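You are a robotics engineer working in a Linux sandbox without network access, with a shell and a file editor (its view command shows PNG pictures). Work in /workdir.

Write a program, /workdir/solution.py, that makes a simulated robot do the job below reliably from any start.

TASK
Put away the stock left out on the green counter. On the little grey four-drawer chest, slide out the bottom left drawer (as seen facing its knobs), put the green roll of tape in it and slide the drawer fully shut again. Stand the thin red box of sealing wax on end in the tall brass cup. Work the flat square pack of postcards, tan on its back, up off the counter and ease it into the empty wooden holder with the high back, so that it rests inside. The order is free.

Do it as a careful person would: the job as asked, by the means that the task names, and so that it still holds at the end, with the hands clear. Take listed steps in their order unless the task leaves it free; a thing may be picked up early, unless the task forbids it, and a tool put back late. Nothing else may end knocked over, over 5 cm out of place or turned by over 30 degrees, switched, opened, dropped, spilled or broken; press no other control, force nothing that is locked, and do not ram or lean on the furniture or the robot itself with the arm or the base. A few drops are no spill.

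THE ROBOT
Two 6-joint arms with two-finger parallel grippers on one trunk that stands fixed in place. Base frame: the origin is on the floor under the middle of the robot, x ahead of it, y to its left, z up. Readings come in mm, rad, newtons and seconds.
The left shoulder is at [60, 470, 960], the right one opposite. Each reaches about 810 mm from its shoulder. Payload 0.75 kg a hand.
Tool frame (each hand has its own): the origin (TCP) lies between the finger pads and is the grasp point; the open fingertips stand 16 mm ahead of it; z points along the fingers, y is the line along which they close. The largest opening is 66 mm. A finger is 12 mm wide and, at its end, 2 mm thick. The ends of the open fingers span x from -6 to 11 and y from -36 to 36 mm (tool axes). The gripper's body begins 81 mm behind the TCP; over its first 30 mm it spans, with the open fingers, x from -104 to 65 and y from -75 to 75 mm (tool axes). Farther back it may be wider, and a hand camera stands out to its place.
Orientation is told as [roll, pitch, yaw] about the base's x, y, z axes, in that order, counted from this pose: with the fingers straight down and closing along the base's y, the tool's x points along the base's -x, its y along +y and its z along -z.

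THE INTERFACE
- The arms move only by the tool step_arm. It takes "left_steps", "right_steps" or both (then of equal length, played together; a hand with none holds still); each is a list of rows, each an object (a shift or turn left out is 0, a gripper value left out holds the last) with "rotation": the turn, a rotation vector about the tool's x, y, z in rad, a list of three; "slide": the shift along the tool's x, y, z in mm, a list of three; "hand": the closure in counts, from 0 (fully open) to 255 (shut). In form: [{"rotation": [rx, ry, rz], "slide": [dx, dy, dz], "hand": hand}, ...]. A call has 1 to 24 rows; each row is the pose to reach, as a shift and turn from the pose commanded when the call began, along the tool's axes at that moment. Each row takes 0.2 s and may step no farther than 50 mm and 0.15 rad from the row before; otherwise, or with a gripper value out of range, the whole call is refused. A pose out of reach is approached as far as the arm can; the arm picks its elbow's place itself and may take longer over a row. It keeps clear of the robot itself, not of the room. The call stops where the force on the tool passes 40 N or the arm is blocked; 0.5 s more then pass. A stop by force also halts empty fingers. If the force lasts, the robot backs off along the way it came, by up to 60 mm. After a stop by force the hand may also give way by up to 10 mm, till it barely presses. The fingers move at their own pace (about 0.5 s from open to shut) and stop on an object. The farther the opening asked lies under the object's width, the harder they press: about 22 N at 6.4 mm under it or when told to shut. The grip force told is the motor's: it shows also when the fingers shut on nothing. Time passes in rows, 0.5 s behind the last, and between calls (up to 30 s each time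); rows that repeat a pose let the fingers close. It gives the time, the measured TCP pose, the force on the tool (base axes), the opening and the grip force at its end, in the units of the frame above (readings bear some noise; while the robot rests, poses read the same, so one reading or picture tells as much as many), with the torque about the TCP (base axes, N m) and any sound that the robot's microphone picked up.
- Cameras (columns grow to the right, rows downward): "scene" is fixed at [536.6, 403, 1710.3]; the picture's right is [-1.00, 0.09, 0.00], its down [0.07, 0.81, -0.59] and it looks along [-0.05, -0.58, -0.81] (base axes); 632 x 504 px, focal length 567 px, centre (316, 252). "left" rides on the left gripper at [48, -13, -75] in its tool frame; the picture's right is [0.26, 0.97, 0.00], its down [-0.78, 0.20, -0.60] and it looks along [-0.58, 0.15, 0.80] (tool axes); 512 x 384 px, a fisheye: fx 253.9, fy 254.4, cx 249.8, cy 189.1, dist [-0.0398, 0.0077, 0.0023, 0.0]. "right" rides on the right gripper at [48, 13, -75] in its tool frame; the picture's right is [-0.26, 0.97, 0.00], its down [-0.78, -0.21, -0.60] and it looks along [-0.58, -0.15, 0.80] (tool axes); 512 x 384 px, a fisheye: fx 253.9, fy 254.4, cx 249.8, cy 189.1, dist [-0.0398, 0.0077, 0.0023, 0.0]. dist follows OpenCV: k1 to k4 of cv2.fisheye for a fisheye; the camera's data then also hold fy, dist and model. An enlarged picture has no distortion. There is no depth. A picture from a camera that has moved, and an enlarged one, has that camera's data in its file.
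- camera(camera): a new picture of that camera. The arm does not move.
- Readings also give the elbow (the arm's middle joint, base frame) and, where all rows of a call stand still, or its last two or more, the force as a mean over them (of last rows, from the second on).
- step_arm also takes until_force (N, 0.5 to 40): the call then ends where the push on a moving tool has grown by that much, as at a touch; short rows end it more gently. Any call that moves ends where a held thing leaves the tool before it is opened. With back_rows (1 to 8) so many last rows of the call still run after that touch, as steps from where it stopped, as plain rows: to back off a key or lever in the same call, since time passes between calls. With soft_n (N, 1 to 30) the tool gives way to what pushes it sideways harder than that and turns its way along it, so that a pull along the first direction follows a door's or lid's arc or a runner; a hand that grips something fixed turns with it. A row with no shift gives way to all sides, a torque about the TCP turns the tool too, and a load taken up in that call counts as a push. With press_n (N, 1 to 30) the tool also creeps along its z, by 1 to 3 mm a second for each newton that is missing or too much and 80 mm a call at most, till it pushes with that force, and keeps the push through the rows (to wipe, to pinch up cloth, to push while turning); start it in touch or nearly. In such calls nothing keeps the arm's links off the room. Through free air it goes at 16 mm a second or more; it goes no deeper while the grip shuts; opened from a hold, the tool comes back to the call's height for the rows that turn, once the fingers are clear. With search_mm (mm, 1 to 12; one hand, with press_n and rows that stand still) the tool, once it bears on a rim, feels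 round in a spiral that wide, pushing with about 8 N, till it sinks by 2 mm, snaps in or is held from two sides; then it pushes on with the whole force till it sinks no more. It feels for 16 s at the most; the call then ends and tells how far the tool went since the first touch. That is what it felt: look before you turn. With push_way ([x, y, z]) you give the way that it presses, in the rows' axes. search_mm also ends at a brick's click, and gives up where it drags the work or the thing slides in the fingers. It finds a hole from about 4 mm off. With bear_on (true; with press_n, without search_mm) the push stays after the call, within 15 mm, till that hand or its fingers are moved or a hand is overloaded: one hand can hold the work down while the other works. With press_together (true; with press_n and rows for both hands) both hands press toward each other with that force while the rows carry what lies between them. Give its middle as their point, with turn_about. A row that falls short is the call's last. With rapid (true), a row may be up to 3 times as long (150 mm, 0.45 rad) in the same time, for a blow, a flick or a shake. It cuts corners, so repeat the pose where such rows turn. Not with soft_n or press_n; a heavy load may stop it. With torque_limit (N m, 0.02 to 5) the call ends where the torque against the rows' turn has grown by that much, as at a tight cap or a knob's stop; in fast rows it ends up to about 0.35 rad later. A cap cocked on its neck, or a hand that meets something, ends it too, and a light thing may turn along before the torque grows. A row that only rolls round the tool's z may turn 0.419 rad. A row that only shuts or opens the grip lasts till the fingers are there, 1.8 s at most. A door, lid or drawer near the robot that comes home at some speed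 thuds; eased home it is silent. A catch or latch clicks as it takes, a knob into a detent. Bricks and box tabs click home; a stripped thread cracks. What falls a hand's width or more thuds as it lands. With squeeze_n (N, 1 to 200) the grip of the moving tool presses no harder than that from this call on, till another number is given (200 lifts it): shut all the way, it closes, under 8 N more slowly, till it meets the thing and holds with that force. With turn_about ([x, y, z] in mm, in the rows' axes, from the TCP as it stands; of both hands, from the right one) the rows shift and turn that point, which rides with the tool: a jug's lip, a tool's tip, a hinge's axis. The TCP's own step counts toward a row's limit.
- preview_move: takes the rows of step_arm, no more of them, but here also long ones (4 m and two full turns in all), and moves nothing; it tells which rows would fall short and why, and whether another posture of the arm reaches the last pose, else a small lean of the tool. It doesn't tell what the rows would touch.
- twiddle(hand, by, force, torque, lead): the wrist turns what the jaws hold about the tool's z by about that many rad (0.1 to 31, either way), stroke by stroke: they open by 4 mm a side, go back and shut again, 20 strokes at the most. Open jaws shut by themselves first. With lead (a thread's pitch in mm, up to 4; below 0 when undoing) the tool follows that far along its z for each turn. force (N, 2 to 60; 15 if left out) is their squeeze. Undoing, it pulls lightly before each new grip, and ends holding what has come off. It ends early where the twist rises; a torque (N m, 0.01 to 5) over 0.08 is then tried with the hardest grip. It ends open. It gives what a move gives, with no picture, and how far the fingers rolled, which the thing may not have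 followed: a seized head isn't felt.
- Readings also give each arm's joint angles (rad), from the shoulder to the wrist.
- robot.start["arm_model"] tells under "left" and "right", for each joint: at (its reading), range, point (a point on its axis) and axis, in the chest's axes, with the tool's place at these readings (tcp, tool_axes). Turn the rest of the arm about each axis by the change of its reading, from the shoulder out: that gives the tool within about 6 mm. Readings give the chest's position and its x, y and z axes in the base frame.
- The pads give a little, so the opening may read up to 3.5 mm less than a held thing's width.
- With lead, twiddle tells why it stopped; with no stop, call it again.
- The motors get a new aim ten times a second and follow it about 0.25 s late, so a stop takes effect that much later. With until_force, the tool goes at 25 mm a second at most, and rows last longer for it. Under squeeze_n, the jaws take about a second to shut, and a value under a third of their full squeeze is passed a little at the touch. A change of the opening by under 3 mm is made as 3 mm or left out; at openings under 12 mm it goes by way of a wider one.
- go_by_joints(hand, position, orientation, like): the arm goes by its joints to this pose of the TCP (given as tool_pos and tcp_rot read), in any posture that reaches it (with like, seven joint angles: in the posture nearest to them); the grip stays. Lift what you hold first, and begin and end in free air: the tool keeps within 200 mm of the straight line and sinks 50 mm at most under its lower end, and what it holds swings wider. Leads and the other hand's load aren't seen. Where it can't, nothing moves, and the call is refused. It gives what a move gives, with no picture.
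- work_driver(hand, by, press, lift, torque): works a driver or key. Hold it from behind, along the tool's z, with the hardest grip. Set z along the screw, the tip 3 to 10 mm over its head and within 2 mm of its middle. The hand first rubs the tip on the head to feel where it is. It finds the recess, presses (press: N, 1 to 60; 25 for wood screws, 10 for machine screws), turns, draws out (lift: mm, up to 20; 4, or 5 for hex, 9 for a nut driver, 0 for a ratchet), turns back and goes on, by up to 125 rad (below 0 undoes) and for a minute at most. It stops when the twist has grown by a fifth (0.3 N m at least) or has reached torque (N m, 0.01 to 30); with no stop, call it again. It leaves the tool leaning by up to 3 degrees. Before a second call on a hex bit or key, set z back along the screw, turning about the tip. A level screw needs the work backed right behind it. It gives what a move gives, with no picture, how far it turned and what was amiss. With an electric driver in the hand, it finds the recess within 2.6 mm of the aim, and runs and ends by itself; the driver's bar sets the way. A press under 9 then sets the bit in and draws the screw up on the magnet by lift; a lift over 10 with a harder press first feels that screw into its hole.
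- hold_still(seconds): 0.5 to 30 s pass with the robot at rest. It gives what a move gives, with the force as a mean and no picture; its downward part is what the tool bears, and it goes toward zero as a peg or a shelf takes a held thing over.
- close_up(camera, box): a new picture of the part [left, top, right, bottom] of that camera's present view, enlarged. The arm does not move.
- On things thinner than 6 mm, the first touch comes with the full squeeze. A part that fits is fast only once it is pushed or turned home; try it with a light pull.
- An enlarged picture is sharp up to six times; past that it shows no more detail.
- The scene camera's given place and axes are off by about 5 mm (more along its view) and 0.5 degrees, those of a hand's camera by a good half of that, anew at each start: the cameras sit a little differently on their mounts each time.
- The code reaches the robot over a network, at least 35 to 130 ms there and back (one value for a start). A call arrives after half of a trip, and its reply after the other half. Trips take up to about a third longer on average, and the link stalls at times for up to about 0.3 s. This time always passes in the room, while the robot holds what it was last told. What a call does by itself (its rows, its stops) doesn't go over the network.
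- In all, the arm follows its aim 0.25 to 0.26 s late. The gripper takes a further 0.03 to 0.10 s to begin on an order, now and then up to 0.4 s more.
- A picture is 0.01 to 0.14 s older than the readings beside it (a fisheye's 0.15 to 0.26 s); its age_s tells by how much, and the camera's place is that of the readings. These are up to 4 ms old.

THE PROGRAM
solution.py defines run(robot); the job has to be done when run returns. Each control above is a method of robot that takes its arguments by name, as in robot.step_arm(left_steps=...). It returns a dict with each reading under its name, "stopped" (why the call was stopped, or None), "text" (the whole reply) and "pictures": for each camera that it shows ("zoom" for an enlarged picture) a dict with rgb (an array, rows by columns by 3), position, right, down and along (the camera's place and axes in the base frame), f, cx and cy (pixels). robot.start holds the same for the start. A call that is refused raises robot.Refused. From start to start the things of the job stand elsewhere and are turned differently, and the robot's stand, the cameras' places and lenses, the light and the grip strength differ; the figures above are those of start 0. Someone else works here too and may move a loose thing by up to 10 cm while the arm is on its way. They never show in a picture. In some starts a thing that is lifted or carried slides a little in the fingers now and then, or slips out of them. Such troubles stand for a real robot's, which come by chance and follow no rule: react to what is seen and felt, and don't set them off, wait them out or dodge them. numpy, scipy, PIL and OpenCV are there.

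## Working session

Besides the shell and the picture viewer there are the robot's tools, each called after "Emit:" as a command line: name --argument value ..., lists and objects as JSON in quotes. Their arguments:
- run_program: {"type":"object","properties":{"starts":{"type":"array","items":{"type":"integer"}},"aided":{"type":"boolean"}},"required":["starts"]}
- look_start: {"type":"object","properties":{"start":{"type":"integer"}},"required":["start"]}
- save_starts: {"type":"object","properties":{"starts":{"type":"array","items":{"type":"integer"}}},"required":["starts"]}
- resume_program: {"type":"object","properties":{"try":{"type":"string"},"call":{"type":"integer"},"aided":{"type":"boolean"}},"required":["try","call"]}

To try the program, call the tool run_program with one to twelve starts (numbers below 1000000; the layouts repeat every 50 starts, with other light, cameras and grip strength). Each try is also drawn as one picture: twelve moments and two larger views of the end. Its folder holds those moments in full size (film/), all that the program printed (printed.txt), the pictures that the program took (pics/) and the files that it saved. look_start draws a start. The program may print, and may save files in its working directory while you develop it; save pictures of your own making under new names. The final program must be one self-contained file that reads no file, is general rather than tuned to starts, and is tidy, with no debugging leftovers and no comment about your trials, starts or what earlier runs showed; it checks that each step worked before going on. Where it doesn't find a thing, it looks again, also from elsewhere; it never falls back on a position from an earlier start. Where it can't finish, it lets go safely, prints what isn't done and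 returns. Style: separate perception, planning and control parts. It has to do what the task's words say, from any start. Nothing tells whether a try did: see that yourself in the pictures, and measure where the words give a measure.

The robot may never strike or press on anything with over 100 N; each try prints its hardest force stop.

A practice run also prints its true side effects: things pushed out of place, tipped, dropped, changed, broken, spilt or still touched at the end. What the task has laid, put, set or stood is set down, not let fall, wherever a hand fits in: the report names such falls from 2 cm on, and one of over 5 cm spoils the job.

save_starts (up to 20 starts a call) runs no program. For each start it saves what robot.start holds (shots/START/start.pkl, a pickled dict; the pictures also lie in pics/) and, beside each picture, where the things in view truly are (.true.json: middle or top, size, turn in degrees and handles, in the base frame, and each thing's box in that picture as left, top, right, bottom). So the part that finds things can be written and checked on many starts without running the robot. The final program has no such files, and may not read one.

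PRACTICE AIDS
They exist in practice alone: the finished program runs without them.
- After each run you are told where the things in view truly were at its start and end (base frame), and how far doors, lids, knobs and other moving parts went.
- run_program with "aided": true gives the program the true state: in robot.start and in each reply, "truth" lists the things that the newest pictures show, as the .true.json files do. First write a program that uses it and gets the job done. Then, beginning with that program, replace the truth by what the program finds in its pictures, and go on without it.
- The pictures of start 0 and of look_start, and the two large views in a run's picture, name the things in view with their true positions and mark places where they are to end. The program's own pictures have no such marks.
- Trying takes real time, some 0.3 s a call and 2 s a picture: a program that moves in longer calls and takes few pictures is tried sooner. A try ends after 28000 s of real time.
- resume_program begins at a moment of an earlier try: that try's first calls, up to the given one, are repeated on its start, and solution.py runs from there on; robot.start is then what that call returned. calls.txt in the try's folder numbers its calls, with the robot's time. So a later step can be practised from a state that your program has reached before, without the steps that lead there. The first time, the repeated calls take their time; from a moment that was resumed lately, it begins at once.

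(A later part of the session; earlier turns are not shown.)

View /workdir/runs/033_start1146/film.png

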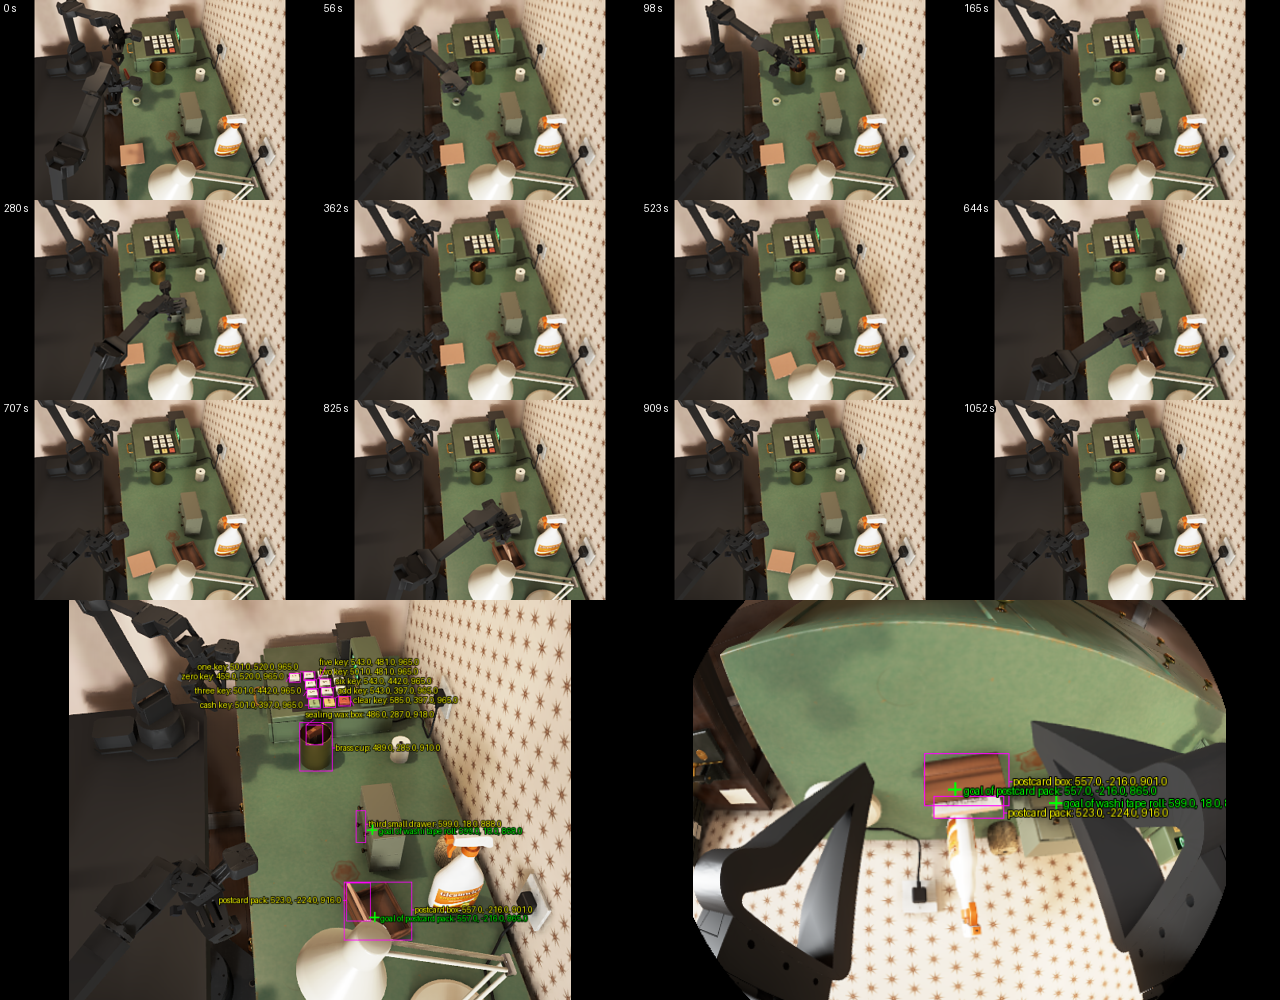

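```bash
cd /workdir/dev; cat parts/p8_job.py
```

```text
# ======================================================================================================
# The job
# ======================================================================================================

ATTEMPTS, ROUNDS = 4, 2
GOOD_MERIT = 92
NUDGED = np.array([1.5, 1.5, 0, 0, 0, 0.015])
IN_FINGERS = np.array([2, 0.5, 2, 0.015, 0.05, 0.015])
SLID_IN_FINGERS = np.array([6, 0.7, 6, 0.02, 0.12, 0.02])
# The plans, best first, by which each thing can be moved on the counter; they give a grasp or a shove.
WAYS_TO_MOVE = {
    "wax": [plan_wax_lift, functools.partial(plan_drag, name="wax")],
    "tape": [functools.partial(plan_tape_grasp, any_arm=True), functools.partial(plan_drag, name="tape")],
    "pack": [functools.partial(plan_drag, name="pack")],
    "cup": [plan_cup_push],
}


class Job:
    """The chores. Each goes by the present state of things, so it can be taken up again after a setback."""

    def __init__(self, robot):
        self.belief, self.troubles = Belief(robot.start), (Setback, robot.Refused, np.linalg.LinAlgError)
        self.eyes = Eyes(robot, self.belief)
        self.eyes.first_look()
        self.hands = {side: Hand(robot, self.belief, side) for side in ARMS}
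        self.shoved = set()

    def work(self, chores):
        """Does the chores, going over them again if need be, and gives the names of those that are left."""
        for _ in range(ROUNDS):
            left = [name for name, chore in chores.items() if not self.attempt(chore)]
            if not left:
                break
        return left

    def attempt(self, chore):
        for count in range(ATTEMPTS):
            try:
                chore()
                return True
            except self.troubles as setback:
                print(f"Setback: {setback}.")
                self.recover(keep_hold=count % 2 == 0 and not isinstance(setback, (NoRoom, NotFound)))
                if isinstance(setback, NotFound):
                    break
        return False

    def recover(self, keep_hold):
        """Notes what was lost, gets the hands clear and, unless told to keep it, lays down what they hold."""
        for side, hand in self.hands.items():
            with contextlib.suppress(*self.troubles):
                if self.belief.held(side) and hand.gap < EMPTY_GAP:
                    self.give_up(self.belief.held(side))
                if hand.gripping and not self.belief.held(side):
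                    hand.open(hand.gap + 14)
                if not hand.resting:
                    self.withdraw(hand)
        for side, hand in self.hands.items():
            with contextlib.suppress(*self.troubles):
                if self.belief.held(side) and not keep_hold:
                    self.put_down(hand)

    # ---- Chores

    def survey(self):
        self.rest()
        self.eyes.look("scene", *ARMS, watch=[name for name in COLOURS if not self.belief.parent(name)])

    def stow_wax(self):
        if self.awaits("wax"):
            self.find("cup")
            hand = self.holding("wax") or self.pick("wax", self.with_room("wax", plan_wax_grasp))
            self.set_in(hand, plan_wax_setting)

    def stow_tape(self):
        if self.awaits("tape"):
            self.slide_drawer(DRAWER_TRAVEL)
            hand = self.holding("tape") or self.pick("tape", self.with_room("tape", plan_tape_grasp))
            self.set_in(self.hand_over(hand) if hand.gap > TAPE_OUTER + TAPE_HALF else hand, plan_posting)

    def stow_pack(self):
        if self.awaits("pack"):
            self.find("holder")
            hand = self.holding("pack") or self.peel_pack(*self.with_room("pack", plan_pack_grasp))
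            self.set_in(hand, plan_pack_setting)

    def shut_drawer(self):
        self.slide_drawer(0)

    def clear_hands(self):
        for side, hand in self.hands.items():
            if self.belief.held(side):
                self.put_down(hand)
        self.rest()

    # ---- Skills

    def slide_drawer(self, extension):
        belief = self.belief
        if "drawer" not in belief.ties or not belief.knows("chest"):
            self.find("chest")
        if "drawer" not in belief.ties:
            belief.put("drawer", DRAWER_SHUT, 0.2 * ON_RUNNERS, "chest")
        if drawer_is_at(belief, extension):
            return
        if holder := self.holding("tape"):
            holder.travel(plan_rest(belief, holder.side))
        if extension and before_drawer(belief, "tape", DRAWER_TRAVEL + 35, 60):
            self.make_handy("tape")
        in_the_way = "cup" if before_drawer(belief, "cup", 220, 125) and "cup" not in self.shoved else "tape"
        grasp, end = self.with_room(in_the_way, lambda belief, least=0: plan_drawer_slide(belief, extension, least))
        hand = self.reach("drawer", grasp)
        if extension:
            self.grip(hand, grasp, force=10)
        try:
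            hand.move(belief["chest"] @ end, step=3, within=None)
        finally:
            self.leave_knob(hand, grasp)
        if not drawer_is_at(belief, extension):
            raise Setback("the drawer has not slid all the way")

    def leave_knob(self, hand, grasp):
        """Lets go of the knob and sees how far the drawer is out."""
        belief = self.belief
        places = drawer_places(drawer_extension(belief, hand.tool @ inverse(grasp.grip)))
        belief.put("drawer", *places[0])
        belief.loosen("chest", NUDGED)
        hand.open(grasp.gap)
        hand.move(backed(hand.tool, 45), step=10, within=None)
        self.eyes.locate(self.eyes.look(hand.side, "close-up", closely=middle_of(belief, "drawer")), "drawer", places)

    def hand_over(self, giver):
        """Passes the tape to the other hand, which takes it by its faces and so fits into the drawer with it."""
        self.rest()
        showing, grasp = plan_handover(self.belief, giver.side)
        giver.travel(showing)
        self.check_load(giver)
        taker = self.take("tape", grasp)
        giver.open()
        giver.move(backed(giver.tool, 50), step=12, within=None)
        self.rest()
        self.check_load(taker)
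        return taker

    def peel_pack(self, grasp, lifted, grip):
        """Hooks a finger under the pack's overhang, tips the pack up on its far edge and takes it by its faces."""
        hand = self.reach("pack", grasp, (35, 14))
        pack = self.belief["pack"]
        self.eyes.tumbled.add("pack")
        hand.shut(6)
        self.belief.put("pack", inverse(grip), SLID_IN_FINGERS, hand.side)
        with contextlib.suppress(Slipped):
            hand.move(pack @ lifted, step=4, within=None)
        hand.shut()
        hand.move(raised(pack @ lifted, 25), within=None)
        self.check_load(hand)
        return hand

    def shove(self, name, shove):
        """Moves a thing along the counter with the fingertips."""
        belief, hand, planned = self.belief, self.hands[shove.side], self.belief[name]
        clear, near, touching, *moving, leaving = shove.tools
        hand.open(shove.gap)
        hand.travel(clear)
        for tool, within in ((near, 2), (touching, None)):
            self.eyes.look(hand.side)
            self.insist(name, planned)
            hand.move(tool, step=3, within=within)
        self.shoved.add(name)
        try:
            hand.move(*moving, step=4, within=None)
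        finally:
            belief.put(name, moving[-1] @ inverse(touching) @ planned)
            belief.missing.add(name)
        hand.move(leaving, within=None)

    def with_room(self, name, plan):
        """The plan's outcome; where it finds no good way, the named thing is first moved to a handier place."""
        self.rest()
        try:
            return plan(self.belief, GOOD_MERIT)
        except NoRoom:
            if self.belief.knows(name) and not self.belief.parent(name):
                self.make_handy(name)
        self.rest()
        return plan(self.belief)

    def make_handy(self, name):
        """Moves a thing to a better place on the counter, if there is room for that."""
        for plan in WAYS_TO_MOVE[name]:
            try:
                way = plan(self.belief)
            except NoRoom:
                continue
            if isinstance(way, Shove):
                self.shove(name, way)
            else:
                self.put_down(self.pick(name, way))
            return self.find(name)

    def pick(self, name, grasp):
        hand = self.take(name, grasp)
        hand.move(raised(hand.tool, 35), within=None)
        self.check_load(hand)
        return hand

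    def take(self, name, grasp):
        hand = self.reach(name, grasp)
        self.grip(hand, grasp)
        self.belief.put(name, inverse(grasp.grip), IN_FINGERS, hand.side)
        self.eyes.tumbled.add(name)
        return hand

    def reach(self, name, grasp, stops=(STAND_OFF, 22)):
        """Brings the open fingers round a thing in stages, looking at it after each."""
        belief, hand = self.belief, self.hands[grasp.side]
        planned = belief[name]
        hand.open(grasp.gap)
        hand.travel(backed(planned @ grasp.grip, stops[0]))
        for back in (*stops[1:], 0, 0):
            self.eyes.look(hand.side, *["close-up"] * (back == stops[1]), closely=planned[:3, 3])
            self.insist(name, planned)
            hand.move(backed(belief[name] @ grasp.grip, back), step=6 if back else 4, within=4 if back else 1.5)
        return hand

    def set_in(self, hand, plan):
        """Brings a held thing into its container in stages, looking before each, and leaves it there."""
        belief, name = self.belief, self.belief.held(hand.side)
        container = HOMES[name][0]
        self.rest()
        planned = belief[container]
        hand.travel(planned @ plan(belief, hand.side).tools[0])
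        self.check_way_in(hand, container, planned)
        setting, hold = plan(belief, hand.side), belief.within_parent(name)
        hand.travel(belief[container] @ setting.tools[0])
        for count, tool in enumerate(setting.tools[1:], 2):
            self.check_way_in(hand, container, planned)
            slide = inverse(belief.within_parent(name)) @ hold
            if SHAPES[name].distance(carry(slide, SHAPES[name].skin)).max() > 7:
                raise Setback(f"the {name} has slid in the fingers")
            hand.move(belief[container] @ tool, step=4, within=2 if count < len(setting.tools) else None)
        if apart(hand.tool, belief[container] @ setting.tools[-1])[0] > HELD_UP:
            raise Setback(f"the {name} does not go into the {container}")
        self.let_go(hand, setting.gap)
        if setting.afterwards:
            hand.move(*belief[container] @ np.array(setting.afterwards), step=3, within=None)
        self.confirm(hand, name)

    def put_down(self, hand):
        tool = plan_put_down(self.belief, hand.side)
        hand.travel(raised(tool, 40))
        self.check_load(hand)
        hand.move(raised(tool, 10))
        hand.move(tool, step=3, within=None)
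        self.let_go(hand, hand.gap + 12)
        self.withdraw(hand)

    def let_go(self, hand, gap):
        name = self.belief.held(hand.side)
        self.belief.put(name, self.belief[name], LET_GO)
        hand.open(gap, rows=4)

    def withdraw(self, hand):
        hand.move(plan_way_out(self.belief, hand.side), within=None)

    def rest(self):
        """Takes the empty hands out of the way."""
        for side, hand in self.hands.items():
            if not hand.resting and not self.belief.held(side):
                hand.travel(plan_rest(self.belief, side))
                hand.open()
                hand.resting = True

    # ---- Looking and checking

    def holding(self, name):
        return self.hands.get(self.belief.parent(name))

    def awaits(self, name):
        """Whether a thing is still to be put away; if so, it is held or has just been seen."""
        if not self.belief.parent(name):
            self.find(name)
        return self.belief.parent(name) != HOMES[name][0]

    def find(self, name):
        """Makes sure where a thing is: by a look over the counter, else closely, else by a search from elsewhere."""
        belief = self.belief
        spots = search_spots(belief, name)
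        self.rest()
        evidence = self.eyes.look_for(name, "scene", "close-up", *ARMS, closely=spots[0])
        if evidence > (GOOD_EVIDENCE if belief.parent(name) else AMPLE_EVIDENCE):
            return
        for spot in spots:
            if not belief.knows(name):
                evidence = self.look_closely(name, spot)
            if belief.knows(name):
                closer = self.look_closely(name, middle_of(belief, name))
                if closer > 0 and closer + max(evidence, 0) / 2 > (ENOUGH_EVIDENCE if belief.parent(name) else GOOD_EVIDENCE):
                    return
            if name in belief.ties:
                self.give_up(name)
        raise NotFound(f"the {name} is not to be seen")

    def look_closely(self, name, point):
        side, tool = plan_lookout(self.belief, point)
        if not self.hands[OTHER[side]].resting:
            self.rest()
        self.hands[side].travel(tool)
        return self.eyes.look_for(name, side, "close-up", closely=point)

    def confirm(self, hand, name):
        """Withdraws the hand that has let go of a thing, and makes sure that the thing is in its place."""
        belief, container = self.belief, HOMES[name][0]
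        self.withdraw(hand)
        belief.put(name, inverse(belief[container]) @ belief[name], LET_GO, container)
        if self.eyes.look_for(name, hand.side, "close-up", closely=middle_of(belief, name)) < GOOD_EVIDENCE:
            self.find(name)
        if belief.parent(name) != container:
            raise Setback(f"the {name} is not in the {container}")

    def give_up(self, name):
        """Notes that a thing is no longer known to be where it was; from a hand or a container it may have fallen."""
        belief = self.belief
        if belief.parent(name):
            belief.put(name, shift(*belief[name][:2, 3], COUNTER_TOP) @ POSTURES[name][0][0])
        belief.missing.add(name)

    def insist(self, name, planned):
        """Breaks off an approach if a thing is no longer where it was when the approach was planned."""
        distance, angle = apart(planned, self.belief[name])
        if self.belief.missing & {name, self.belief.parent(name)} or distance > 15 or angle > 0.15:
            raise Setback(f"the {name} has moved")

    def grip(self, hand, grasp, force=200):
        if abs(hand.shut(force) - grasp.width + 1) > 4.5:
            hand.open(grasp.gap)
            raise Setback("the fingers did not meet what they should")

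    def check_way_in(self, hand, container, planned):
        """Sees how a held thing sits, and that its container is still where it was planned for, and open."""
        belief, views = self.belief, self.check_load(hand, planned[:3, 3])
        if container == "drawer":
            before, extension = belief.save(), drawer_extension(belief, belief["drawer"])
            self.eyes.locate(views, "drawer", drawer_places(extension))
            if drawer_extension(belief, belief["drawer"]) < extension - 4:
                raise Setback("the drawer has been pushed in")
            belief.restore(before)
        self.insist(container, planned)

    def check_load(self, hand, closely=None):
        """Sees how a held thing sits in the fingers, and gives the views."""
        belief, name = self.belief, self.belief.held(hand.side)
        held = belief.within_parent(name)
        belief.loosen(name, 0.5 * IN_FINGERS)
        views = self.eyes.look(hand.side, "close-up", closely=belief[name][:3, 3] if closely is None else closely)
        swung = inverse(pinch(8)) @ spin(1, [0, -15, 15, -30, 30, -50, 50, -70, 70]) @ pinch(8) @ held
        self.eyes.locate(views, name, [Place(held, IN_FINGERS, hand.side),
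                                       *(Place(where, SLID_IN_FINGERS, hand.side) for where in swung)])
        return views


def run(robot):
    job = Job(robot)
    chores = {"a look over the counter": job.survey, "the wax in the cup": job.stow_wax,
              "the tape in the drawer": job.stow_tape, "the drawer shut": job.shut_drawer,
              "the postcards in the holder": job.stow_pack, "the hands clear": job.clear_hands}
    for name in job.work(chores):
        print(f"Not done: {name}.")
```

```bash
cd /workdir/dev; grep -n "stow_pack" ../runs/033_start1146/out.txt | head -3; awk '/== stow_pack/{f=1} f' ../runs/033_start1146/out.txt | cut -c1-170 | head -95; sed -n '/# ---- The pack of postcards/,$p' parts/p6_plans.py
```

```text
173:== stow_pack (call 152)
225:== stow_pack (call 197)
261:== stow_pack (call 224)
== stow_pack (call 152)
== find pack (call 152)
PLAN rest the arm: 160 [260, 290, 1100] 0.1s
  l 154 rows 23 to [ 260.6  291.3 1100. ] err [ 0.7 -0.4  2.6] F [ 7. -9.  5.] gap 36.5 
look 59 call 159 take_in ['scene', 'scene', 'left', 'right'] 9.8s {'pack': 1.8}  
== find holder (call 159)
look 60 call 163 take_in ['scene', 'scene', 'left', 'right'] 7.4s {'holder': 0.68}  
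== look_closely holder  (call 163)
PLAN look closely: 134 ['right', 0, 62, 230] 0.7s
  r 164 rows 17 to [ 517.4 -251.9 1036.7] err [-1.6 -0.2  0.1] F [-16.  -7.  -6.] gap 66.1 
look 61 call 166 take_in ['right', 'scene'] 5.0s {'holder': 0.5}  
== with_room pack  (call 166)
PLAN rest the arm: 160 [260, 290, 1100] 0.1s
  r 167 rows 16 to [ 259.7 -290.1 1098.9] err [-1.8 -0.2  0.8] F [9. 7. 6.] gap 66.1 
PLAN take the pack: 108 [90, -90, 0, 0, 31, 12, 12] 5.4s
== peel_pack right   (call 168)
== reach pack right  (call 168)
  r 171 rows 20 to [ 238.5 -164.1  887.7] err [-1.7 -0.2  0.7] F [0. 1. 6.] gap 36.0 
look 62 call 173 take_in ['right', 'scene'] 0.4s {}  
  r 174 rows 4 to [ 257.  -163.9  876.5] err [-1.   0.9 -0.6] F [-1. -1.  6.] gap 36.0 
look 63 call 175 take_in ['right'] 0.1s {}  
  r 176 rows 4 to [ 268.4 -163.9  869.8] err [-2.5  0.6 -1.2] F [ -3. -10.   5.] gap 36.0 
  r 177 rows 1 to [ 268.4 -164.   869.8] err [-1.1  0.2 -0.8] F [-0.  5. -5.] gap 36.0 
look 64 call 178 take_in ['right'] 0.1s {}  
  r 179 rows 1 to [ 268.3 -164.1  869.9] err [ 0.1 -0.3  0.5] F [ -0. -12.   4.] gap 36.0 
== shut 6 (call 179)
   gap 14.8
  r 181 rows 12 to [ 278.7 -164.1  916.3] err [ 0.1 -0.6  0. ] F [ -1.   2. -10.] gap 6.7 touch
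== shut (call 181)
   gap 5.8
  r 183 rows 5 to [ 278.7 -164.1  941.3] err [-0.  -1.6 -0.4] F [  2.  -1. -11.] gap 5.8 touch
look 65 call 185 take_in ['right', 'scene'] 0.7s {}  
look 66 call 185 locate ['right', 'scene'] 0.3s ('pack', 10, 0.68, '[ 3.3  0.1 52.7  1. ]')  
== set_in right  (call 185)
PLAN stand the pack in the holder: 112 [90, 12, 12] 1.0s
  r 187 rows 24 to [ 522.1 -225.8 1067.5] err [ 1.  -0.1 -1.6] F [-0.  1.  3.] gap 5.8 
== check_way_in right holder  (call 187)
look 67 call 189 take_in ['right', 'scene'] 0.3s {}  
look 68 call 189 locate ['right', 'scene'] 0.2s ('pack', 10, 0.41, '[ 3.6 -0.2 55.3  1. ]')  
PLAN stand the pack in the holder: 116 [90, 12, 12] 0.6s
  r 190 rows 1 to [ 520.3 -226.1 1068.7] err [-0.   0.4 -2.9] F [25. 13. 10.] gap 5.8 
== check_way_in right holder  (call 190)
look 69 call 192 take_in ['right', 'scene'] 0.3s {}  
look 70 call 192 locate ['right', 'scene'] 0.2s ('pack', 10, 0.42, '[ 3.7 -0.3 55.5  1. ]')  
  r 193 rows 15 to [ 520.8 -227.3 1008.7] err [ 0.2 -3.1 -3.1] F [23. 11.  5.] gap 5.8 
  r 194 rows 1 to [ 520.8 -227.3 1008.7] err [-1.2 -1.   0.7] F [-10.  -6.  -8.] gap 5.8 
== check_way_in right holder  (call 194)
look 71 call 196 take_in ['right', 'scene'] 0.7s {}  
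look 72 call 196 locate ['right', 'scene'] 2.8s ('pack', 10, 0.14, '[ 7.3 -1.  57.9  1. ]')  
SETBACK the pack has slid in the fingers
== recover (call 196)
  r 197 rows 9 to [ 519.6 -228.3 1059.3] err [ 0.1 -0.2 -2.4] F [-20. -11. -11.] gap 5.8 touch
== stow_pack (call 197)
== find holder (call 197)
look 73 call 201 take_in ['scene', 'scene', 'left', 'right'] 6.3s {'holder': 0.7}  
== look_closely holder  (call 201)
PLAN look closely: 106 ['left', 0, 26, 275] 0.6s
  l 202 rows 21 to [ 467.3  -86.  1003.2] err [ 0.2  1.1 -0.7] F [-13.  16.  -1.] gap 65.5 
look 74 call 204 take_in ['left', 'scene'] 2.3s {'holder': 0.56}  
== set_in right  (call 204)
PLAN rest the arm: 160 [260, 290, 1100] 0.0s
  l 205 rows 21 to [ 259.3  290.2 1100.2] err [1.3 0.9 1.9] F [ 9. -8.  6.] gap 65.5 
PLAN stand the pack in the holder: 116 [90, 12, 12] 0.5s
  r 207 rows 1 to [ 519.2 -227.3 1072.7] err [-0.7 -0.4 -0.2] F [14.  8.  2.] gap 5.8 
== check_way_in right holder  (call 207)
look 75 call 209 take_in ['right', 'scene'] 0.6s {}  
look 76 call 209 locate ['right', 'scene'] 2.9s ('pack', 10, 0.31, '[ 3.8 -0.5 56.4  1. ]')  
PLAN stand the pack in the holder: 116 [90, 12, 12] 1.0s
  r 210 rows 1 to [ 519.9 -226.9 1070. ] err [ 0.1  1.  -0.5] F [-21. -12. -12.] gap 5.8 
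== check_way_in right holder  (call 210)
look 77 call 212 take_in ['right', 'scene'] 0.8s {}  
look 78 call 212 locate ['right', 'scene'] 0.4s ('pack', 10, 0.43, '[ 3.7 -0.4 56.5  1. ]')  
  r 213 rows 15 to [ 519.8 -227.  1010.6] err [-1.2  0.1  0.8] F [17. 10.  4.] gap 5.8 
== check_way_in right holder  (call 213)
look 79 call 215 take_in ['right', 'scene'] 0.3s {}  
look 80 call 215 locate ['right', 'scene'] 1.4s ('pack', 10, 0.16, '[ 8.6 -1.  58.4  1. ]')  
SETBACK the pack has slid in the fingers
== recover (call 215)
  r 216 rows 9 to [ 518.7 -227.  1061.4] err [ 0.7  0.1 -0.6] F [-20. -11. -11.] gap 5.8 touch
== put_down right (call 216)
PLAN put the pack down: 83 [101, -208, 11, 15] 4.0s
  r 218 rows 27 to [ 328.9 -225.5  934.6] err [-1.6  2.7  0.3] F [2. 1. 5.] gap 5.8 
look 81 call 220 take_in ['right', 'scene'] 0.6s {}  
look 82 call 220 locate ['right', 'scene'] 0.2s ('pack', 10, 0.65, '[ 3.4 -0.4 54.9  1. ]')  
  r 221 rows 6 to [ 330.4 -225.8  903.8] err [-0.7  1.  -0.7] F [-0.  0.  6.] gap 5.8 
  r 222 rows 4 to [ 330.1 -225.9  893.8] err [ 0.4  1.4 -0.5] F [1. 3. 7.] gap 5.8 touch
== let_go right 17.8 (call 222)
  r 224 rows 9 to [ 285.7 -224.6  915.1] err [-0.7  1.9  1.1] F [  4.  10. -12.] gap 17.7 touch
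== stow_pack (call 224)
== find pack (call 224)
PLAN rest the arm: 160 [260, 290, 1100] 0.1s
  r 226 rows 18 to [ 260.3 -289.7 1098.6] err [-1.4 -1.5 -1.2] F [ 2.  3. -8.] gap 17.7 
look 83 call 231 take_in ['scene', 'scene', 'left', 'right'] 9.7s {'pack': 1.63}  
== find holder (call 231)
look 84 call 235 take_in ['scene', 'scene', 'left', 'right'] 3.4s {'chest': 0.64, 'holder': 0.48}  
# ---- The pack of postcards

PACK_SETTING = [(-35, PACK_TIPPING_LEAN), (-50, PACK_TIPPING_LEAN)]
JAWS = np.stack(grid([3.5], np.arange(-16, 17, 4), [FINGERTIP]), -1)


def handy_edges(pack):
    """The pack's frames with z up whose x points away from a raised edge, or else away from the robot."""
    return [edge for edge in PACK_EDGES if (pack @ edge)[2, 2] > 0 and (pack @ edge)[:3, 0] @ [1, 0, -5] > 0.5]


def pack_in_holder(height, face, lean):
    """In the holder's frame, the pose of a pack that stands with its x down and leans toward the high back."""
    foot = shift(0, PACK_FOOT, HOLDER_FLOOR + PACK_HALF[2] * np.abs(np.sin(np.radians(lean))))
    return foot @ spin(0, -np.asarray(lean)) @ spin(2, face) @ spin(1, 90) @ shift(-height / 2)


def pack_into_holder(height, grip, face, lean, hand_lean):
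    """A setting that stands the pack down at a lean and then tips it over against the high back."""
    standing = pack_in_holder(height, face, lean) @ grip
    slant = np.radians(PACK_TIPPING_LEAN + 8 - np.minimum(hand_lean, lean))
    gap = np.minimum(13 * np.tan(slant) + 2 * PACK_HALF[2] / np.cos(slant) + 12, FULL_GAP)
    tipping = []
    for part in (0, 0.5, 1):
        pack = pack_in_holder(height, face, lean + part * (PACK_TIPPING_LEAN - lean))
        hand = pack_in_holder(height, face, lean + part * np.minimum(hand_lean - lean, 0))
        front = -np.sign(face)
        tip = pack @ shift(PACK_GRIP_DEPTH - 2 - height / 2, grip[..., 1, 3] + FINGERTIP * grip[..., 1, 2], front * PACK_HALF[2])
        turned = (hand @ grip)[..., :3, :3]
        tipping.append(pose(tip[..., :3, 3] - front * hand[..., :3, 2] * np.asarray(gap / 2)[..., None], turned) @ pinch())
    return Setting([raised(standing, 100), raised(standing, 40), standing], gap, tipping)


def rate_pack_setting(belief, side, height, grip, face, lean, hand_lean):
    setting = pack_into_holder(height, grip, face, lean, hand_lean)
    stages, last = [belief["holder"] @ tool for tool in setting.tools], belief["holder"] @ setting.afterwards[-1]
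    shut, opened = (Room(belief, side, gap=gap, load=False, ignore=["pack"]) for gap in (10, 26))
    ease = np.minimum(shut.ease(*stages), opened.ease(last, backed(last, 40), margin=-4))
    return ease, (2 * PACK_TIPPING_LEAN - lean - np.minimum(hand_lean, lean)) / 5 + shut.effort(stages[0])


def plan_pack_grasp(belief, least=0):
    """A grasp that hooks one finger under a free edge, and the tool's poses in the pack's frame: tipping it, and shut."""
    pack, z = belief["pack"], PACK_HALF[2]
    room, others = Room(belief, "right", gap=36, ignore=["pack"]), distance_from_all(belief, but=["pack"])

    def hold(x, roll, angle, along):
        return shift(PACK_GRIP_DEPTH - x, along) @ aim(angle, 0, roll) @ pinch()

    def gap(tilt):
        return (PACK_GRIP_DEPTH * np.sin(np.radians(tilt)) + 2 * z) / np.cos(np.radians(tilt)) + 18

    def hook(x, tilt):
        return shift(-x, 0, -z) @ spin(1, tilt) @ shift(x, 0, gap(tilt) / 2 - 6)

    def merit(edge, roll, face, angle, along, tilt, *setting):
        x = half_size(PACK_HALF, edge)[0]
        grip = hold(x, roll, angle, along)
        ease, cost = rate_pack_setting(belief, room.side, 2 * x, grip, face, *setting)
        grasp = pack @ edge @ hook(x, tilt) @ grip
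        reaching = 2.5 * np.minimum(room.ease(grasp, backed(grasp, 35), raised(grasp, 80)), others(carry(grasp, JAWS)))
        return rated(np.minimum(ease, reaching), cost + abs(angle) / 8 + abs(along) / 4 + tilt / 4, 10)

    edge, roll, _, angle, along, tilt, *_ = best_plan("take the pack", merit, [(-50, 50), (-30, 30), (8, 45), *PACK_SETTING],
                                                      handy_edges(pack), (90, -90), (90, -90), least=least)
    x = half_size(PACK_HALF, edge)[0]
    grip, tipped = hold(x, roll, angle, along), shift(x, 0, -z) @ spin(1, tilt) @ shift(-x, 0, z)
    return Grasp(room.side, edge @ hook(x, tilt) @ grip, gap(tilt), 2 * z), edge @ tipped @ grip, edge @ grip


def plan_pack_setting(belief, side):
    """From above the holder till the pack leans on its high back."""
    hold = inverse(belief["pack"]) @ belief[side]
    edge = min(PACK_EDGES, key=lambda edge: (inverse(edge) @ hold)[0, 3])
    height, grip = 2 * half_size(PACK_HALF, edge)[0], inverse(edge) @ hold

    def merit(*setting):
        return rated(*rate_pack_setting(belief, side, height, grip, *setting))

    return pack_into_holder(height, grip, *best_plan("stand the pack in the holder", merit, PACK_SETTING, (90, -90)))
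```

```bash
cd /workdir/dev; ./py show.py 033_start1146 /tmp/a.png 4 0.75 66:0 70:0 72:0 72:1 76:0 78:0 80:0 80:1 ; cat show.py | head -50; sed -n '/^def locate\|    def locate/,/^    def [a-z_]*(/p' parts/p4_search.py
```

```text
"""show.py RUN out.png cols scale look[:k]... [raw] : overlays of logged looks"""
from dv import *
def load(run):
    L=pickle.load(open(f'/workdir/runs/{run}/log.pkl','rb'))
    for e in L:
        for k in ('before','after'):
            if k in e: b=Belief.__new__(Belief); b.__dict__=e[k]; e[k]=b
    return L
def looks(run): return [e for e in load(run) if e['kind']=='look']
if __name__=='__main__':
    run,out,cols,sc=sys.argv[1:5]; sc=float(sc); LL=looks(run); ims=[];lab=[]
    a=sys.argv[5:]; raw='raw' in a; when='before' if 'before' in a else 'after'
    for w in [x for x in a if x[0].isdigit()]:
        i,_,k=w.partition(':'); e=LL[int(i)]
        for j,(cam,pic) in enumerate(e['pics']):
            if k and int(k)!=j: continue
            v=View(cam,pic,e[when]); s2=sc*512/v.rgb.shape[1]
            ims.append(cv2.resize(v.rgb,None,fx=s2,fy=s2,interpolation=cv2.INTER_CUBIC) if raw else draw(e[when],v,s2)); lab.append(f'{i}:{j} {cam}')
    save(out,mont(ims,int(cols),lab))
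    def locate(self, views, name, places):
        """Settles where a thing is that doesn't simply lie on the counter; see Search.choose."""
        return Search(self.belief, views).choose(name, places)

    def view(self, camera, closely=None):
```

View /tmp/a.png

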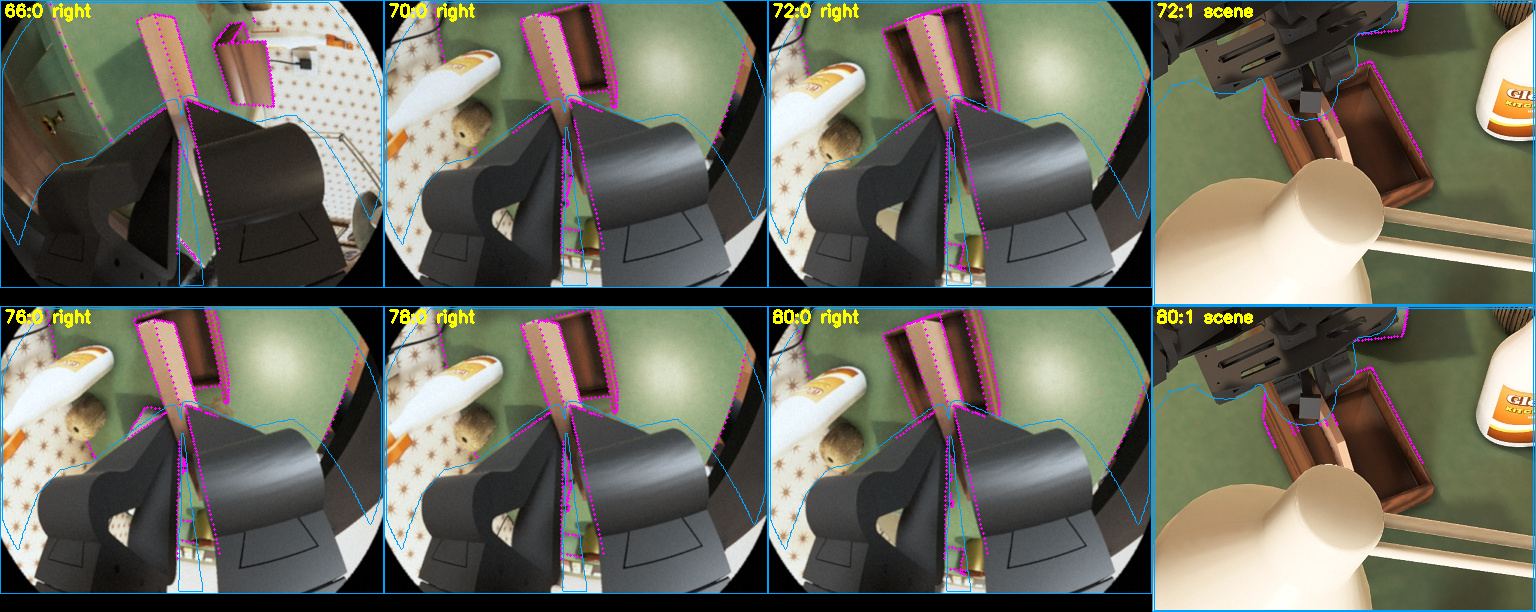

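```bash
cd /workdir/dev; cat parts/p4_search.py; cat dv.py
```

```text
# ======================================================================================================
# Perception: finding things anywhere on the counter
# ======================================================================================================

# Lowest and highest brightness, redness and blueness, counted from the counter's own.
COLOURS = {
    "chest": ((-1.1, 0.12, -0.2), (0.5, 0.5, 0.08)),
    "holder": ((-2.2, 0.5, -0.52), (0.15, 1.4, 0.08)),
    "cup": ((-1.8, 0.05, -1.2), (0.1, 1.45, -0.27)),
    "pack": ((-0.5, 0.05, -0.35), (1.2, 1.15, 0.3)),
    "wax": ((-1.9, 0.6, -0.8), (0.5, 2.4, 0.0)),
    "tape": ((-1.2, 0.04, -0.3), (1.0, 0.55, 0.28)),
}
# The ways a thing can rest on the counter, the usual one first, each with the turns that tell apart.
POSTURES = {
    "chest": [(np.eye(4), range(-20, 21, 5))],
    "holder": [(np.eye(4), range(0, 360, 6))],
    "cup": [(np.eye(4), [0])],
    "pack": [(shift(z=PACK_HALF[2]), range(0, 180, 6))],
    "wax": [(shift(z=WAX_HALF[2]), range(0, 180, 6)), (shift(z=WAX_HALF[0]) @ spin(1, 90), range(0, 180, 6)),
            (shift(z=WAX_HALF[1]) @ spin(0, 90), range(0, 180, 15))],
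    "tape": [(shift(z=TAPE_HALF), [0]), (shift(z=TAPE_OUTER) @ spin(0, 90), range(0, 180, 15))],
}
# The ways a dropped thing can lie propped on another, with one edge on the counter.
PROPPED = {
    "wax": [*spin(0, [14, 35, 60]) @ spin(1, 90), *spin(1, [120, 155]), *spin(0, [22, 45])],
    "tape": list(spin(0, [25, 55])),
    "pack": list(spin(0, [14, 35, 65])),
}
# Where the stock belongs: the container, the height of its floor, and the x, y, yaws, tilts and turns it may rest at.
HOMES = {
    "wax": ("cup", CUP_FLOOR, range(-12, 13, 8), range(-12, 13, 8), range(0, 180, 15), (-25, 0, 25), [spin(0, 90)]),
    "tape": ("drawer", DRAWER_FLOOR, range(10, 57, 6), range(-21, 22, 7), range(0, 180, 15), (0, 90), [np.eye(4)]),
    "pack": ("holder", HOLDER_FLOOR, (-3, 3), range(-8, 41, 4), [90], range(10, 171, 5), [np.eye(4), spin(2, 90)]),
}
EVEN_SUPPORT = 0.33
REFUTED, ENOUGH_EVIDENCE, GOOD_EVIDENCE, AMPLE_EVIDENCE = -0.06, 0.12, 0.22, 0.7
NEARBY = 140.0
SQUARE = np.array([15, 15, 0, 0, 0, 0.005])
ASKEW = np.array([8, 8, 6, 0.15, 0.15, 0.15])
BUMPED = np.array([6, 6, 0.2, 0.002, 0.002, 0.06])

# A pose in the parent's frame (None is the base), and the doubt about it; the arguments of Belief.put.
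Place = collections.namedtuple("Place", "where doubt parent", defaults=(ON_COUNTER, None))


@functools.cache
def berths(name):
    """Poses, in its container's frame, in which a thing can rest on that container's floor."""
    container, floor, *ranges, turns = HOMES[name]
    x, y, yaw, tilt = grid(*ranges)
    poses = np.concatenate([shift(x, y) @ spin(2, yaw) @ spin(1, tilt) @ turned for turned in turns])
    skins = carry(poses, SHAPES[name].skin)
    lifts = floor - skins[..., 2].min(-1)
    fitting = SHAPES[container].distance(skins + (lifts[:, None, None] + 3) * Z).min(-1) > 1.5
    return (shift(z=lifts) @ poses)[fitting]


def find_counter(belief, views, xs, ys):
    """Places the counter, which stands square in front of the robot, at the best of these spots for its corner."""
    spots = np.stack(grid(xs, ys, [COUNTER_TOP]), -1)
    scores, tiles = np.zeros(len(spots)), spots[:, 0] // 50 * 1000 + spots[:, 1] // 50
    for view, tile in itertools.product(views, np.unique(tiles)):
        group = spots[tiles == tile]
        points, ways = own_outline(view, SHAPES["counter"], pose(group.mean(0)))
        pixels = view.project(points + (group - group.mean(0))[:, None])
        match = view.edge_match(pixels, view.normals(points, ways), 3)
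        lengthwise = np.abs(ways[:, 1]) > 0.5
        shown = ~view.lookup(view.blind, pixels[:, lengthwise])
        scores[tiles == tile] += match[:, lengthwise].sum(1) / (shown.sum(1) + 20) + match[:, ~lengthwise].sum(1) / 50
    belief.put("counter", pose(spots[scores.argmax()]), SQUARE)


def relative_tones(belief, view):
    """The picture's tones less those of the bare counter in it, or None if hardly any of that shows."""
    top = carry(belief["counter"], np.stack(grid(np.arange(10, 400, 15), np.arange(100, 940, 15), [0.5]), -1))
    top = top[view.shows(top)]
    bare = top[uncovered(view, top, belief.places(), None)]
    tones = cv2.blur(view.tones, (3, 3))
    return tones - np.median(view.lookup(tones, view.project(bare)), axis=0) if len(bare) > 15 else None


class Search:
    """Weighs and seeks things in pictures taken at one time, by their colours and their edges."""

    def __init__(self, belief, views):
        self.belief, self.views = belief, views
        self.tones = {view: relative_tones(belief, view) for view in views}

    def coloured(self, view, name):
        low, high = COLOURS[name]
        return ((self.tones[view] > low) & (self.tones[view] < high)).all(-1)

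    def evidence(self, name, by_colour=True):
        """Fits a thing to the pictures; above zero they speak for its pose, below zero against it."""
        total = 0.0
        for view in self.views:
            sighting = fit(self.belief, view, [name], reaches=(5, 2)).get(name)
            if sighting is None:
                continue
            merit = sighting.support
            if by_colour and self.tones[view] is not None:
                points = carry(self.belief[name], SHAPES[name].paint)
                points = points[view.shows(points) & uncovered(view, points, self.belief.places(), name)]
                if len(points) > 2:
                    merit *= min(1, 0.3 + view.lookup(self.coloured(view, name), view.project(points)).mean())
            breadth = np.linalg.eigvalsh(np.cov(view.project(sighting.points).T))[0]
            total += sighting.share * min(1, len(sighting.points) / 25) * min(1, breadth / 16) * (merit - EVEN_SUPPORT)
        return total

    def weigh(self, name, place=None):
        """The evidence for a thing's believed place, or for another, and that place refined; the belief is kept."""
        before = self.belief.save()
        if place:
            self.belief.put(name, *place)
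        parent = self.belief.parent(name)
        doubt = place.doubt if place else LET_GO if parent else ON_COUNTER
        for view in self.views if doubt is not ON_COUNTER else ():
            best_fit(self.belief, view, [name])
        evidence = self.evidence(name)
        place = Place(self.belief.within_parent(name), doubt, parent)
        self.belief.restore(before)
        return evidence, place

    def choose(self, name, places):
        """Puts a thing at the likeliest of these places, the first being favoured, and gives the evidence for it."""
        before, outcomes = self.belief.save(), []
        for place in places:
            self.belief.restore(before)
            self.belief.put(name, *place)
            for view in self.views:
                best_fit(self.belief, view, [name])
            outcomes.append((self.evidence(name, by_colour=False) - 0.08 * bool(outcomes), self.belief.save()))
            if outcomes[0][0] > AMPLE_EVIDENCE / 2:
                break
        evidence, after = max(outcomes, key=lambda outcome: outcome[0])
        self.belief.restore(after)
        return evidence

    def seek(self, name, tumbled):
        """The best evidence for any resting place of a thing, and that place."""
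        places = self._on_counter(name, POSTURES[name][:None if tumbled else 1], ON_COUNTER)
        if tumbled and self.belief.knows(HOMES[name][0]):
            places += [place for view in self.views for place in self._berths(view, name)]
        return self._likeliest(name, places)

    def seek_propped(self, name):
        """Like seek, for a thing that lies askew on another; that is rare, so it counts less."""
        postures = [(shift(z=-carry(turned, SHAPES[name].skin)[:, 2].min()) @ turned, range(0, 360, 8))
                    for turned in PROPPED[name]]
        evidence, place = self._likeliest(name, self._on_counter(name, postures, ASKEW))
        return evidence - ENOUGH_EVIDENCE, place

    def _likeliest(self, name, places):
        """Places far from where the thing was last count less."""
        belief, outcomes = self.belief, [(0.0, None)]
        last = belief[name][:3, 3] if name in belief.ties else None
        for evidence, place in (self.weigh(name, place) for place in places):
            point = (belief[place.parent] @ place.where if place.parent else place.where)[:3, 3]
            outcomes.append((evidence - 0.15 * (last is not None and length((point - last)[:2]) > NEARBY), place))
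        return max(outcomes, key=lambda outcome: outcome[0])

    def _on_counter(self, name, postures, doubt):
        return [Place(where, doubt) for view in self.views if self.tones[view] is not None
                for posture in postures for where in self._candidates(view, name, *posture)]

    def _berths(self, view, name, count=3):
        view.pose = self.belief[view.camera + " camera"]
        container = HOMES[name][0]
        frame = self.belief[container]
        walls = {part: self.belief[part] for part in (container, self.belief.parent(container)) if part}
        if not view.shows(carry(frame, SHAPES[container].skin)).any():
            return []
        scores = []
        for where in berths(name):
            points, ways = own_outline(view, SHAPES[name], frame @ where)
            seen = view.shows(points) & uncovered(view, points, walls, name)
            match = view.edge_match(view.project(points), view.normals(points, ways), 2.5 / view.pixel_size(frame[:3, 3]))
            scores.append(match[seen].sum() / (seen.sum() + 0.2 * len(seen)))
        return [Place(berths(name)[best], LET_GO, container) for best in np.argsort(scores)[::-1][:count]]

    def _candidates(self, view, name, posture, yaws, count=3):
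        view.pose = self.belief[view.camera + " camera"]
        spots = carry(self.belief["counter"], np.stack(grid(np.arange(0, 520, 4), np.arange(60, 940, 4), [0]), -1))
        hidden = view.blind.copy()
        others = {other: where for other, where in self.belief.places().items() if other != name}
        for other, where in others.items():
            if other != "counter":
                hidden |= view.silhouette(SHAPES[other], where)
        coloured = self.coloured(view, name) & ~hidden
        probes = posture[:3, 3] + np.array([[-18, 0, 0], [0, 0, 0], [18, 0, 0]]) if name == "tape" else \
            carry(posture, SHAPES[name].paint.mean(0, keepdims=True))
        spots = spots[view.lookup(coloured, view.project(spots[:, None] + probes)).any(1)]
        for other, where in others.items():
            spots = spots[SHAPES[other].distance(carry(inverse(where), spots + 15 * Z)) > 6]
        found = [entry for yaw in yaws
                 for entry in self._score(view, SHAPES[name], spin(2, yaw) @ posture, spots, coloured, hidden)]
        chosen = []
        for _, where in sorted(found, key=lambda entry: -entry[0]):
            if len(chosen) < count and all(max(np.array(apart(where, other)) / (15, 0.3)) > 1 for other in chosen):
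                chosen.append(where)
        return chosen

    @staticmethod
    def _score(view, shape, posture, spots, coloured, hidden):
        """The best spot for a posture, and its score, in each part of the counter that has the thing's colour."""
        pixels = view.project(spots[:, None] + carry(posture, shape.paint))
        share = view.lookup(coloured, pixels).mean(1) / np.maximum(1 - view.lookup(hidden, pixels).mean(1), 0.4)
        spots, share = spots[share > 0.65], share[share > 0.65]
        tiles = spots[:, 0] // 80 * 1000 + spots[:, 1] // 80
        for tile in np.unique(tiles):
            group = spots[tiles == tile]
            middle = group.mean(0)
            points, ways = own_outline(view, shape, pose(middle) @ posture, spacing=7)
            match = view.edge_match(view.project(points + (group - middle)[:, None]), view.normals(points, ways),
                                    3.5 / view.pixel_size(middle))
            scores = match.mean(1) + 0.2 * share[tiles == tile]
            yield scores.max(), pose(group[scores.argmax()]) @ posture


class Eyes:
    """Takes pictures and keeps the belief in line with them."""

    def __init__(self, robot, belief):
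        self.robot, self.belief = robot, belief
        self.tumbled = set()

    def first_look(self):
        """Finds the counter and the things in the start's pictures and calibrates the hand cameras on the fingers."""
        belief, pictures = self.belief, self.robot.start["pictures"]
        for side in ARMS:
            best_fit(belief, View(side, pictures[side], belief), [side])
        views = [View(camera, pictures[camera], belief) for camera in ("scene", *ARMS)]
        untouched = belief.save()
        find_counter(belief, views[:1], np.arange(150, 450, 5), np.arange(-900, -350, 5))
        self.take_in(views[:1], COLOURS)
        self.track(views[1:])
        x, y = belief["counter"][:2, 3]
        find_counter(belief, views, x + np.arange(-72, 73, 4), y + np.arange(-150, 150, 4))
        places = belief.places()
        belief.restore(untouched)
        for name, where in places.items():
            belief.put(name, where, SQUARE if name == "counter" else ON_COUNTER)
        self.take_in(views, COLOURS)

    def look(self, *cameras, closely=None, watch=()):
        """Looks with the cameras and gives the views; "close-up" is the scene camera enlarged on a point."""
        views = [self.view(camera, closely) for camera in cameras]
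        self.take_in(views, watch)
        return views

    def look_for(self, name, *cameras, closely=None):
        """Like look, but seeks one thing all over the pictures and gives the evidence for where it then is."""
        return self.take_in([self.view(camera, closely) for camera in cameras], [name])[name]

    def locate(self, views, name, places):
        """Settles where a thing is that doesn't simply lie on the counter; see Search.choose."""
        return Search(self.belief, views).choose(name, places)

    def view(self, camera, closely=None):
        if camera != "close-up":
            return View(camera, self.robot.camera(camera=camera)["pictures"][camera], self.belief)
        whole = View("scene", self.robot.start["pictures"]["scene"], self.belief)
        half = np.minimum(np.array([175, 140]) / whole.pixel_size(closely), whole.size / 2)
        middle = np.clip(whole.project(closely), half, whole.size - half)
        reply = self.robot.close_up(camera="scene", box=[int(edge) for edge in np.r_[middle - half, middle + half]])
        return View("scene", reply["pictures"]["zoom"], self.belief)

    def track(self, views):
        """Fits all known things to each picture, leaving out those that it doesn't bear out; gives their names."""
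        belief, doubtful = self.belief, set()
        for view in views:
            before = belief.save()
            parts = best_fit(belief, view, list(belief.places()))
            weak = {name for name, part in parts.items() if part.support < EVEN_SUPPORT}
            if weak:
                belief.restore(before)
                best_fit(belief, view, [name for name in parts if name not in weak])
            doubtful |= weak
        return doubtful

    def take_in(self, views, watch=()):
        """Updates the belief. Watched, doubtful and missing things are sought anew; gives the evidence for each."""
        belief, before = self.belief, self.belief.save()
        doubtful = self.track(views)
        search, evidence, changes = Search(belief, views), {}, {}
        for name in COLOURS:
            if name not in watch and (belief.parent(name) or belief.knows(name) and name not in doubtful):
                continue
            evidence[name], place = search.weigh(name) if name in belief.ties else (0.0, None)
            enough = ENOUGH_EVIDENCE if name in watch else GOOD_EVIDENCE
            better, elsewhere = self._rival(search, name, evidence[name], name in watch)
            if better > max(enough, 1.15 * evidence[name] + 0.04):
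                evidence[name], changes[name] = better, elsewhere
                belief.put(name, *elsewhere)
            elif evidence[name] > enough and name in belief.missing:
                changes[name] = place
                belief.put(name, *place)
            elif evidence[name] < REFUTED and belief.knows(name):
                changes[name] = None
                belief.missing.add(name)
        if changes:
            belief.restore(before)
            for name, place in changes.items():
                if place:
                    belief.put(name, *place)
                else:
                    belief.missing.add(name)
            self.track(views)
        return evidence

    def _rival(self, search, name, evidence, watched):
        """The best other place for a thing, and its evidence; the more reason there is, the wider it is sought."""
        belief, tumbled, rivals = self.belief, watched and name in self.tumbled, []
        if belief.knows(name) and not belief.parent(name):
            bumped, place = search.weigh(name, Place(belief[name], BUMPED))
            rivals.append((bumped - ENOUGH_EVIDENCE, place))
        if watched or not belief.knows(name) or evidence < REFUTED:
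            rivals.append(search.seek(name, tumbled))
        if tumbled and max(evidence, rivals[-1][0]) < AMPLE_EVIDENCE:
            rivals.append(search.seek_propped(name))
        return max(rivals, key=lambda rival: rival[0])


"""offline helpers"""
import sys,time,pickle; sys.path.insert(0,'/workdir/dev')
from sol import *
from common import truth,start,starts
from mont import mont,save
np.set_printoptions(precision=2,suppress=True,linewidth=170)
NAMES={'chest':('small drawer chest',90,0),'holder':('postcard box',0,0),'pack':('postcard pack',90,3.5),'wax':('sealing wax box',0,23),'cup':('brass cup',0,0),'tape':('washi tape roll',0,7.5)}
def true_poses(tr):
    P={}
    for k,(n,a,z) in NAMES.items():
        t=tr.get(n) or tr.get(n+'_top')
        if t: c=t.get('centre',t.get('top')); P[k]=shift(c[0],c[1],860+z)@spin(2,t['yaw']+a)
    if 'chest' not in P and 'pack' in P: P['chest']=shift(*(P['pack'][:3,3]+[288,139,-3.5]).round(-1))
    c=P['chest'][:3,3]; P['counter']=shift(c[0]-320,c[1]-560,860); return P
def draw(belief,view,sc=1,names=None):
    im=cv2.resize(view.rgb,None,fx=sc,fy=sc,interpolation=cv2.INTER_CUBIC)
    names=names or belief.things()+([view.camera] if view.camera in ARMS else [])
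    for p in sightings(belief,view,names):
        for u in (view.project(p.points)+.5)*sc-.5: cv2.circle(im,tuple(np.round(u).astype(int).tolist()),1,(255,255,0) if p.name in belief.missing else (255,0,255),-1)
    for c in cv2.findContours(view.blind.astype(np.uint8),cv2.RETR_LIST,cv2.CHAIN_APPROX_SIMPLE)[0]: cv2.polylines(im,[((c+.5)*sc).astype(np.int32)],True,(0,160,255),1)
    return im
def boxes(im,view,shape,where,sc=1,col=(255,255,0)):
    for lo,hi in shape.boxes:
        for a,b in Shape().block(lo,hi).lines:
            u=view.project(carry(where,np.linspace(a,b,12)))
            if np.abs(u).max()<3000: cv2.polylines(im,[np.round((u+.5)*sc-.5).astype(np.int32)],False,col,1)
    a=np.linspace(0,6.283,40)
    for m,ri,r,z0,z1 in shape.tubes:
        for z in (z0,z1):
            u=view.project(carry(where,np.c_[m[0]+r*np.cos(a),m[1]+r*np.sin(a),z+0*a]))
            if np.abs(u).max()<3000: cv2.polylines(im,[np.round((u+.5)*sc-.5).astype(np.int32)],False,col,1)
    return im
```

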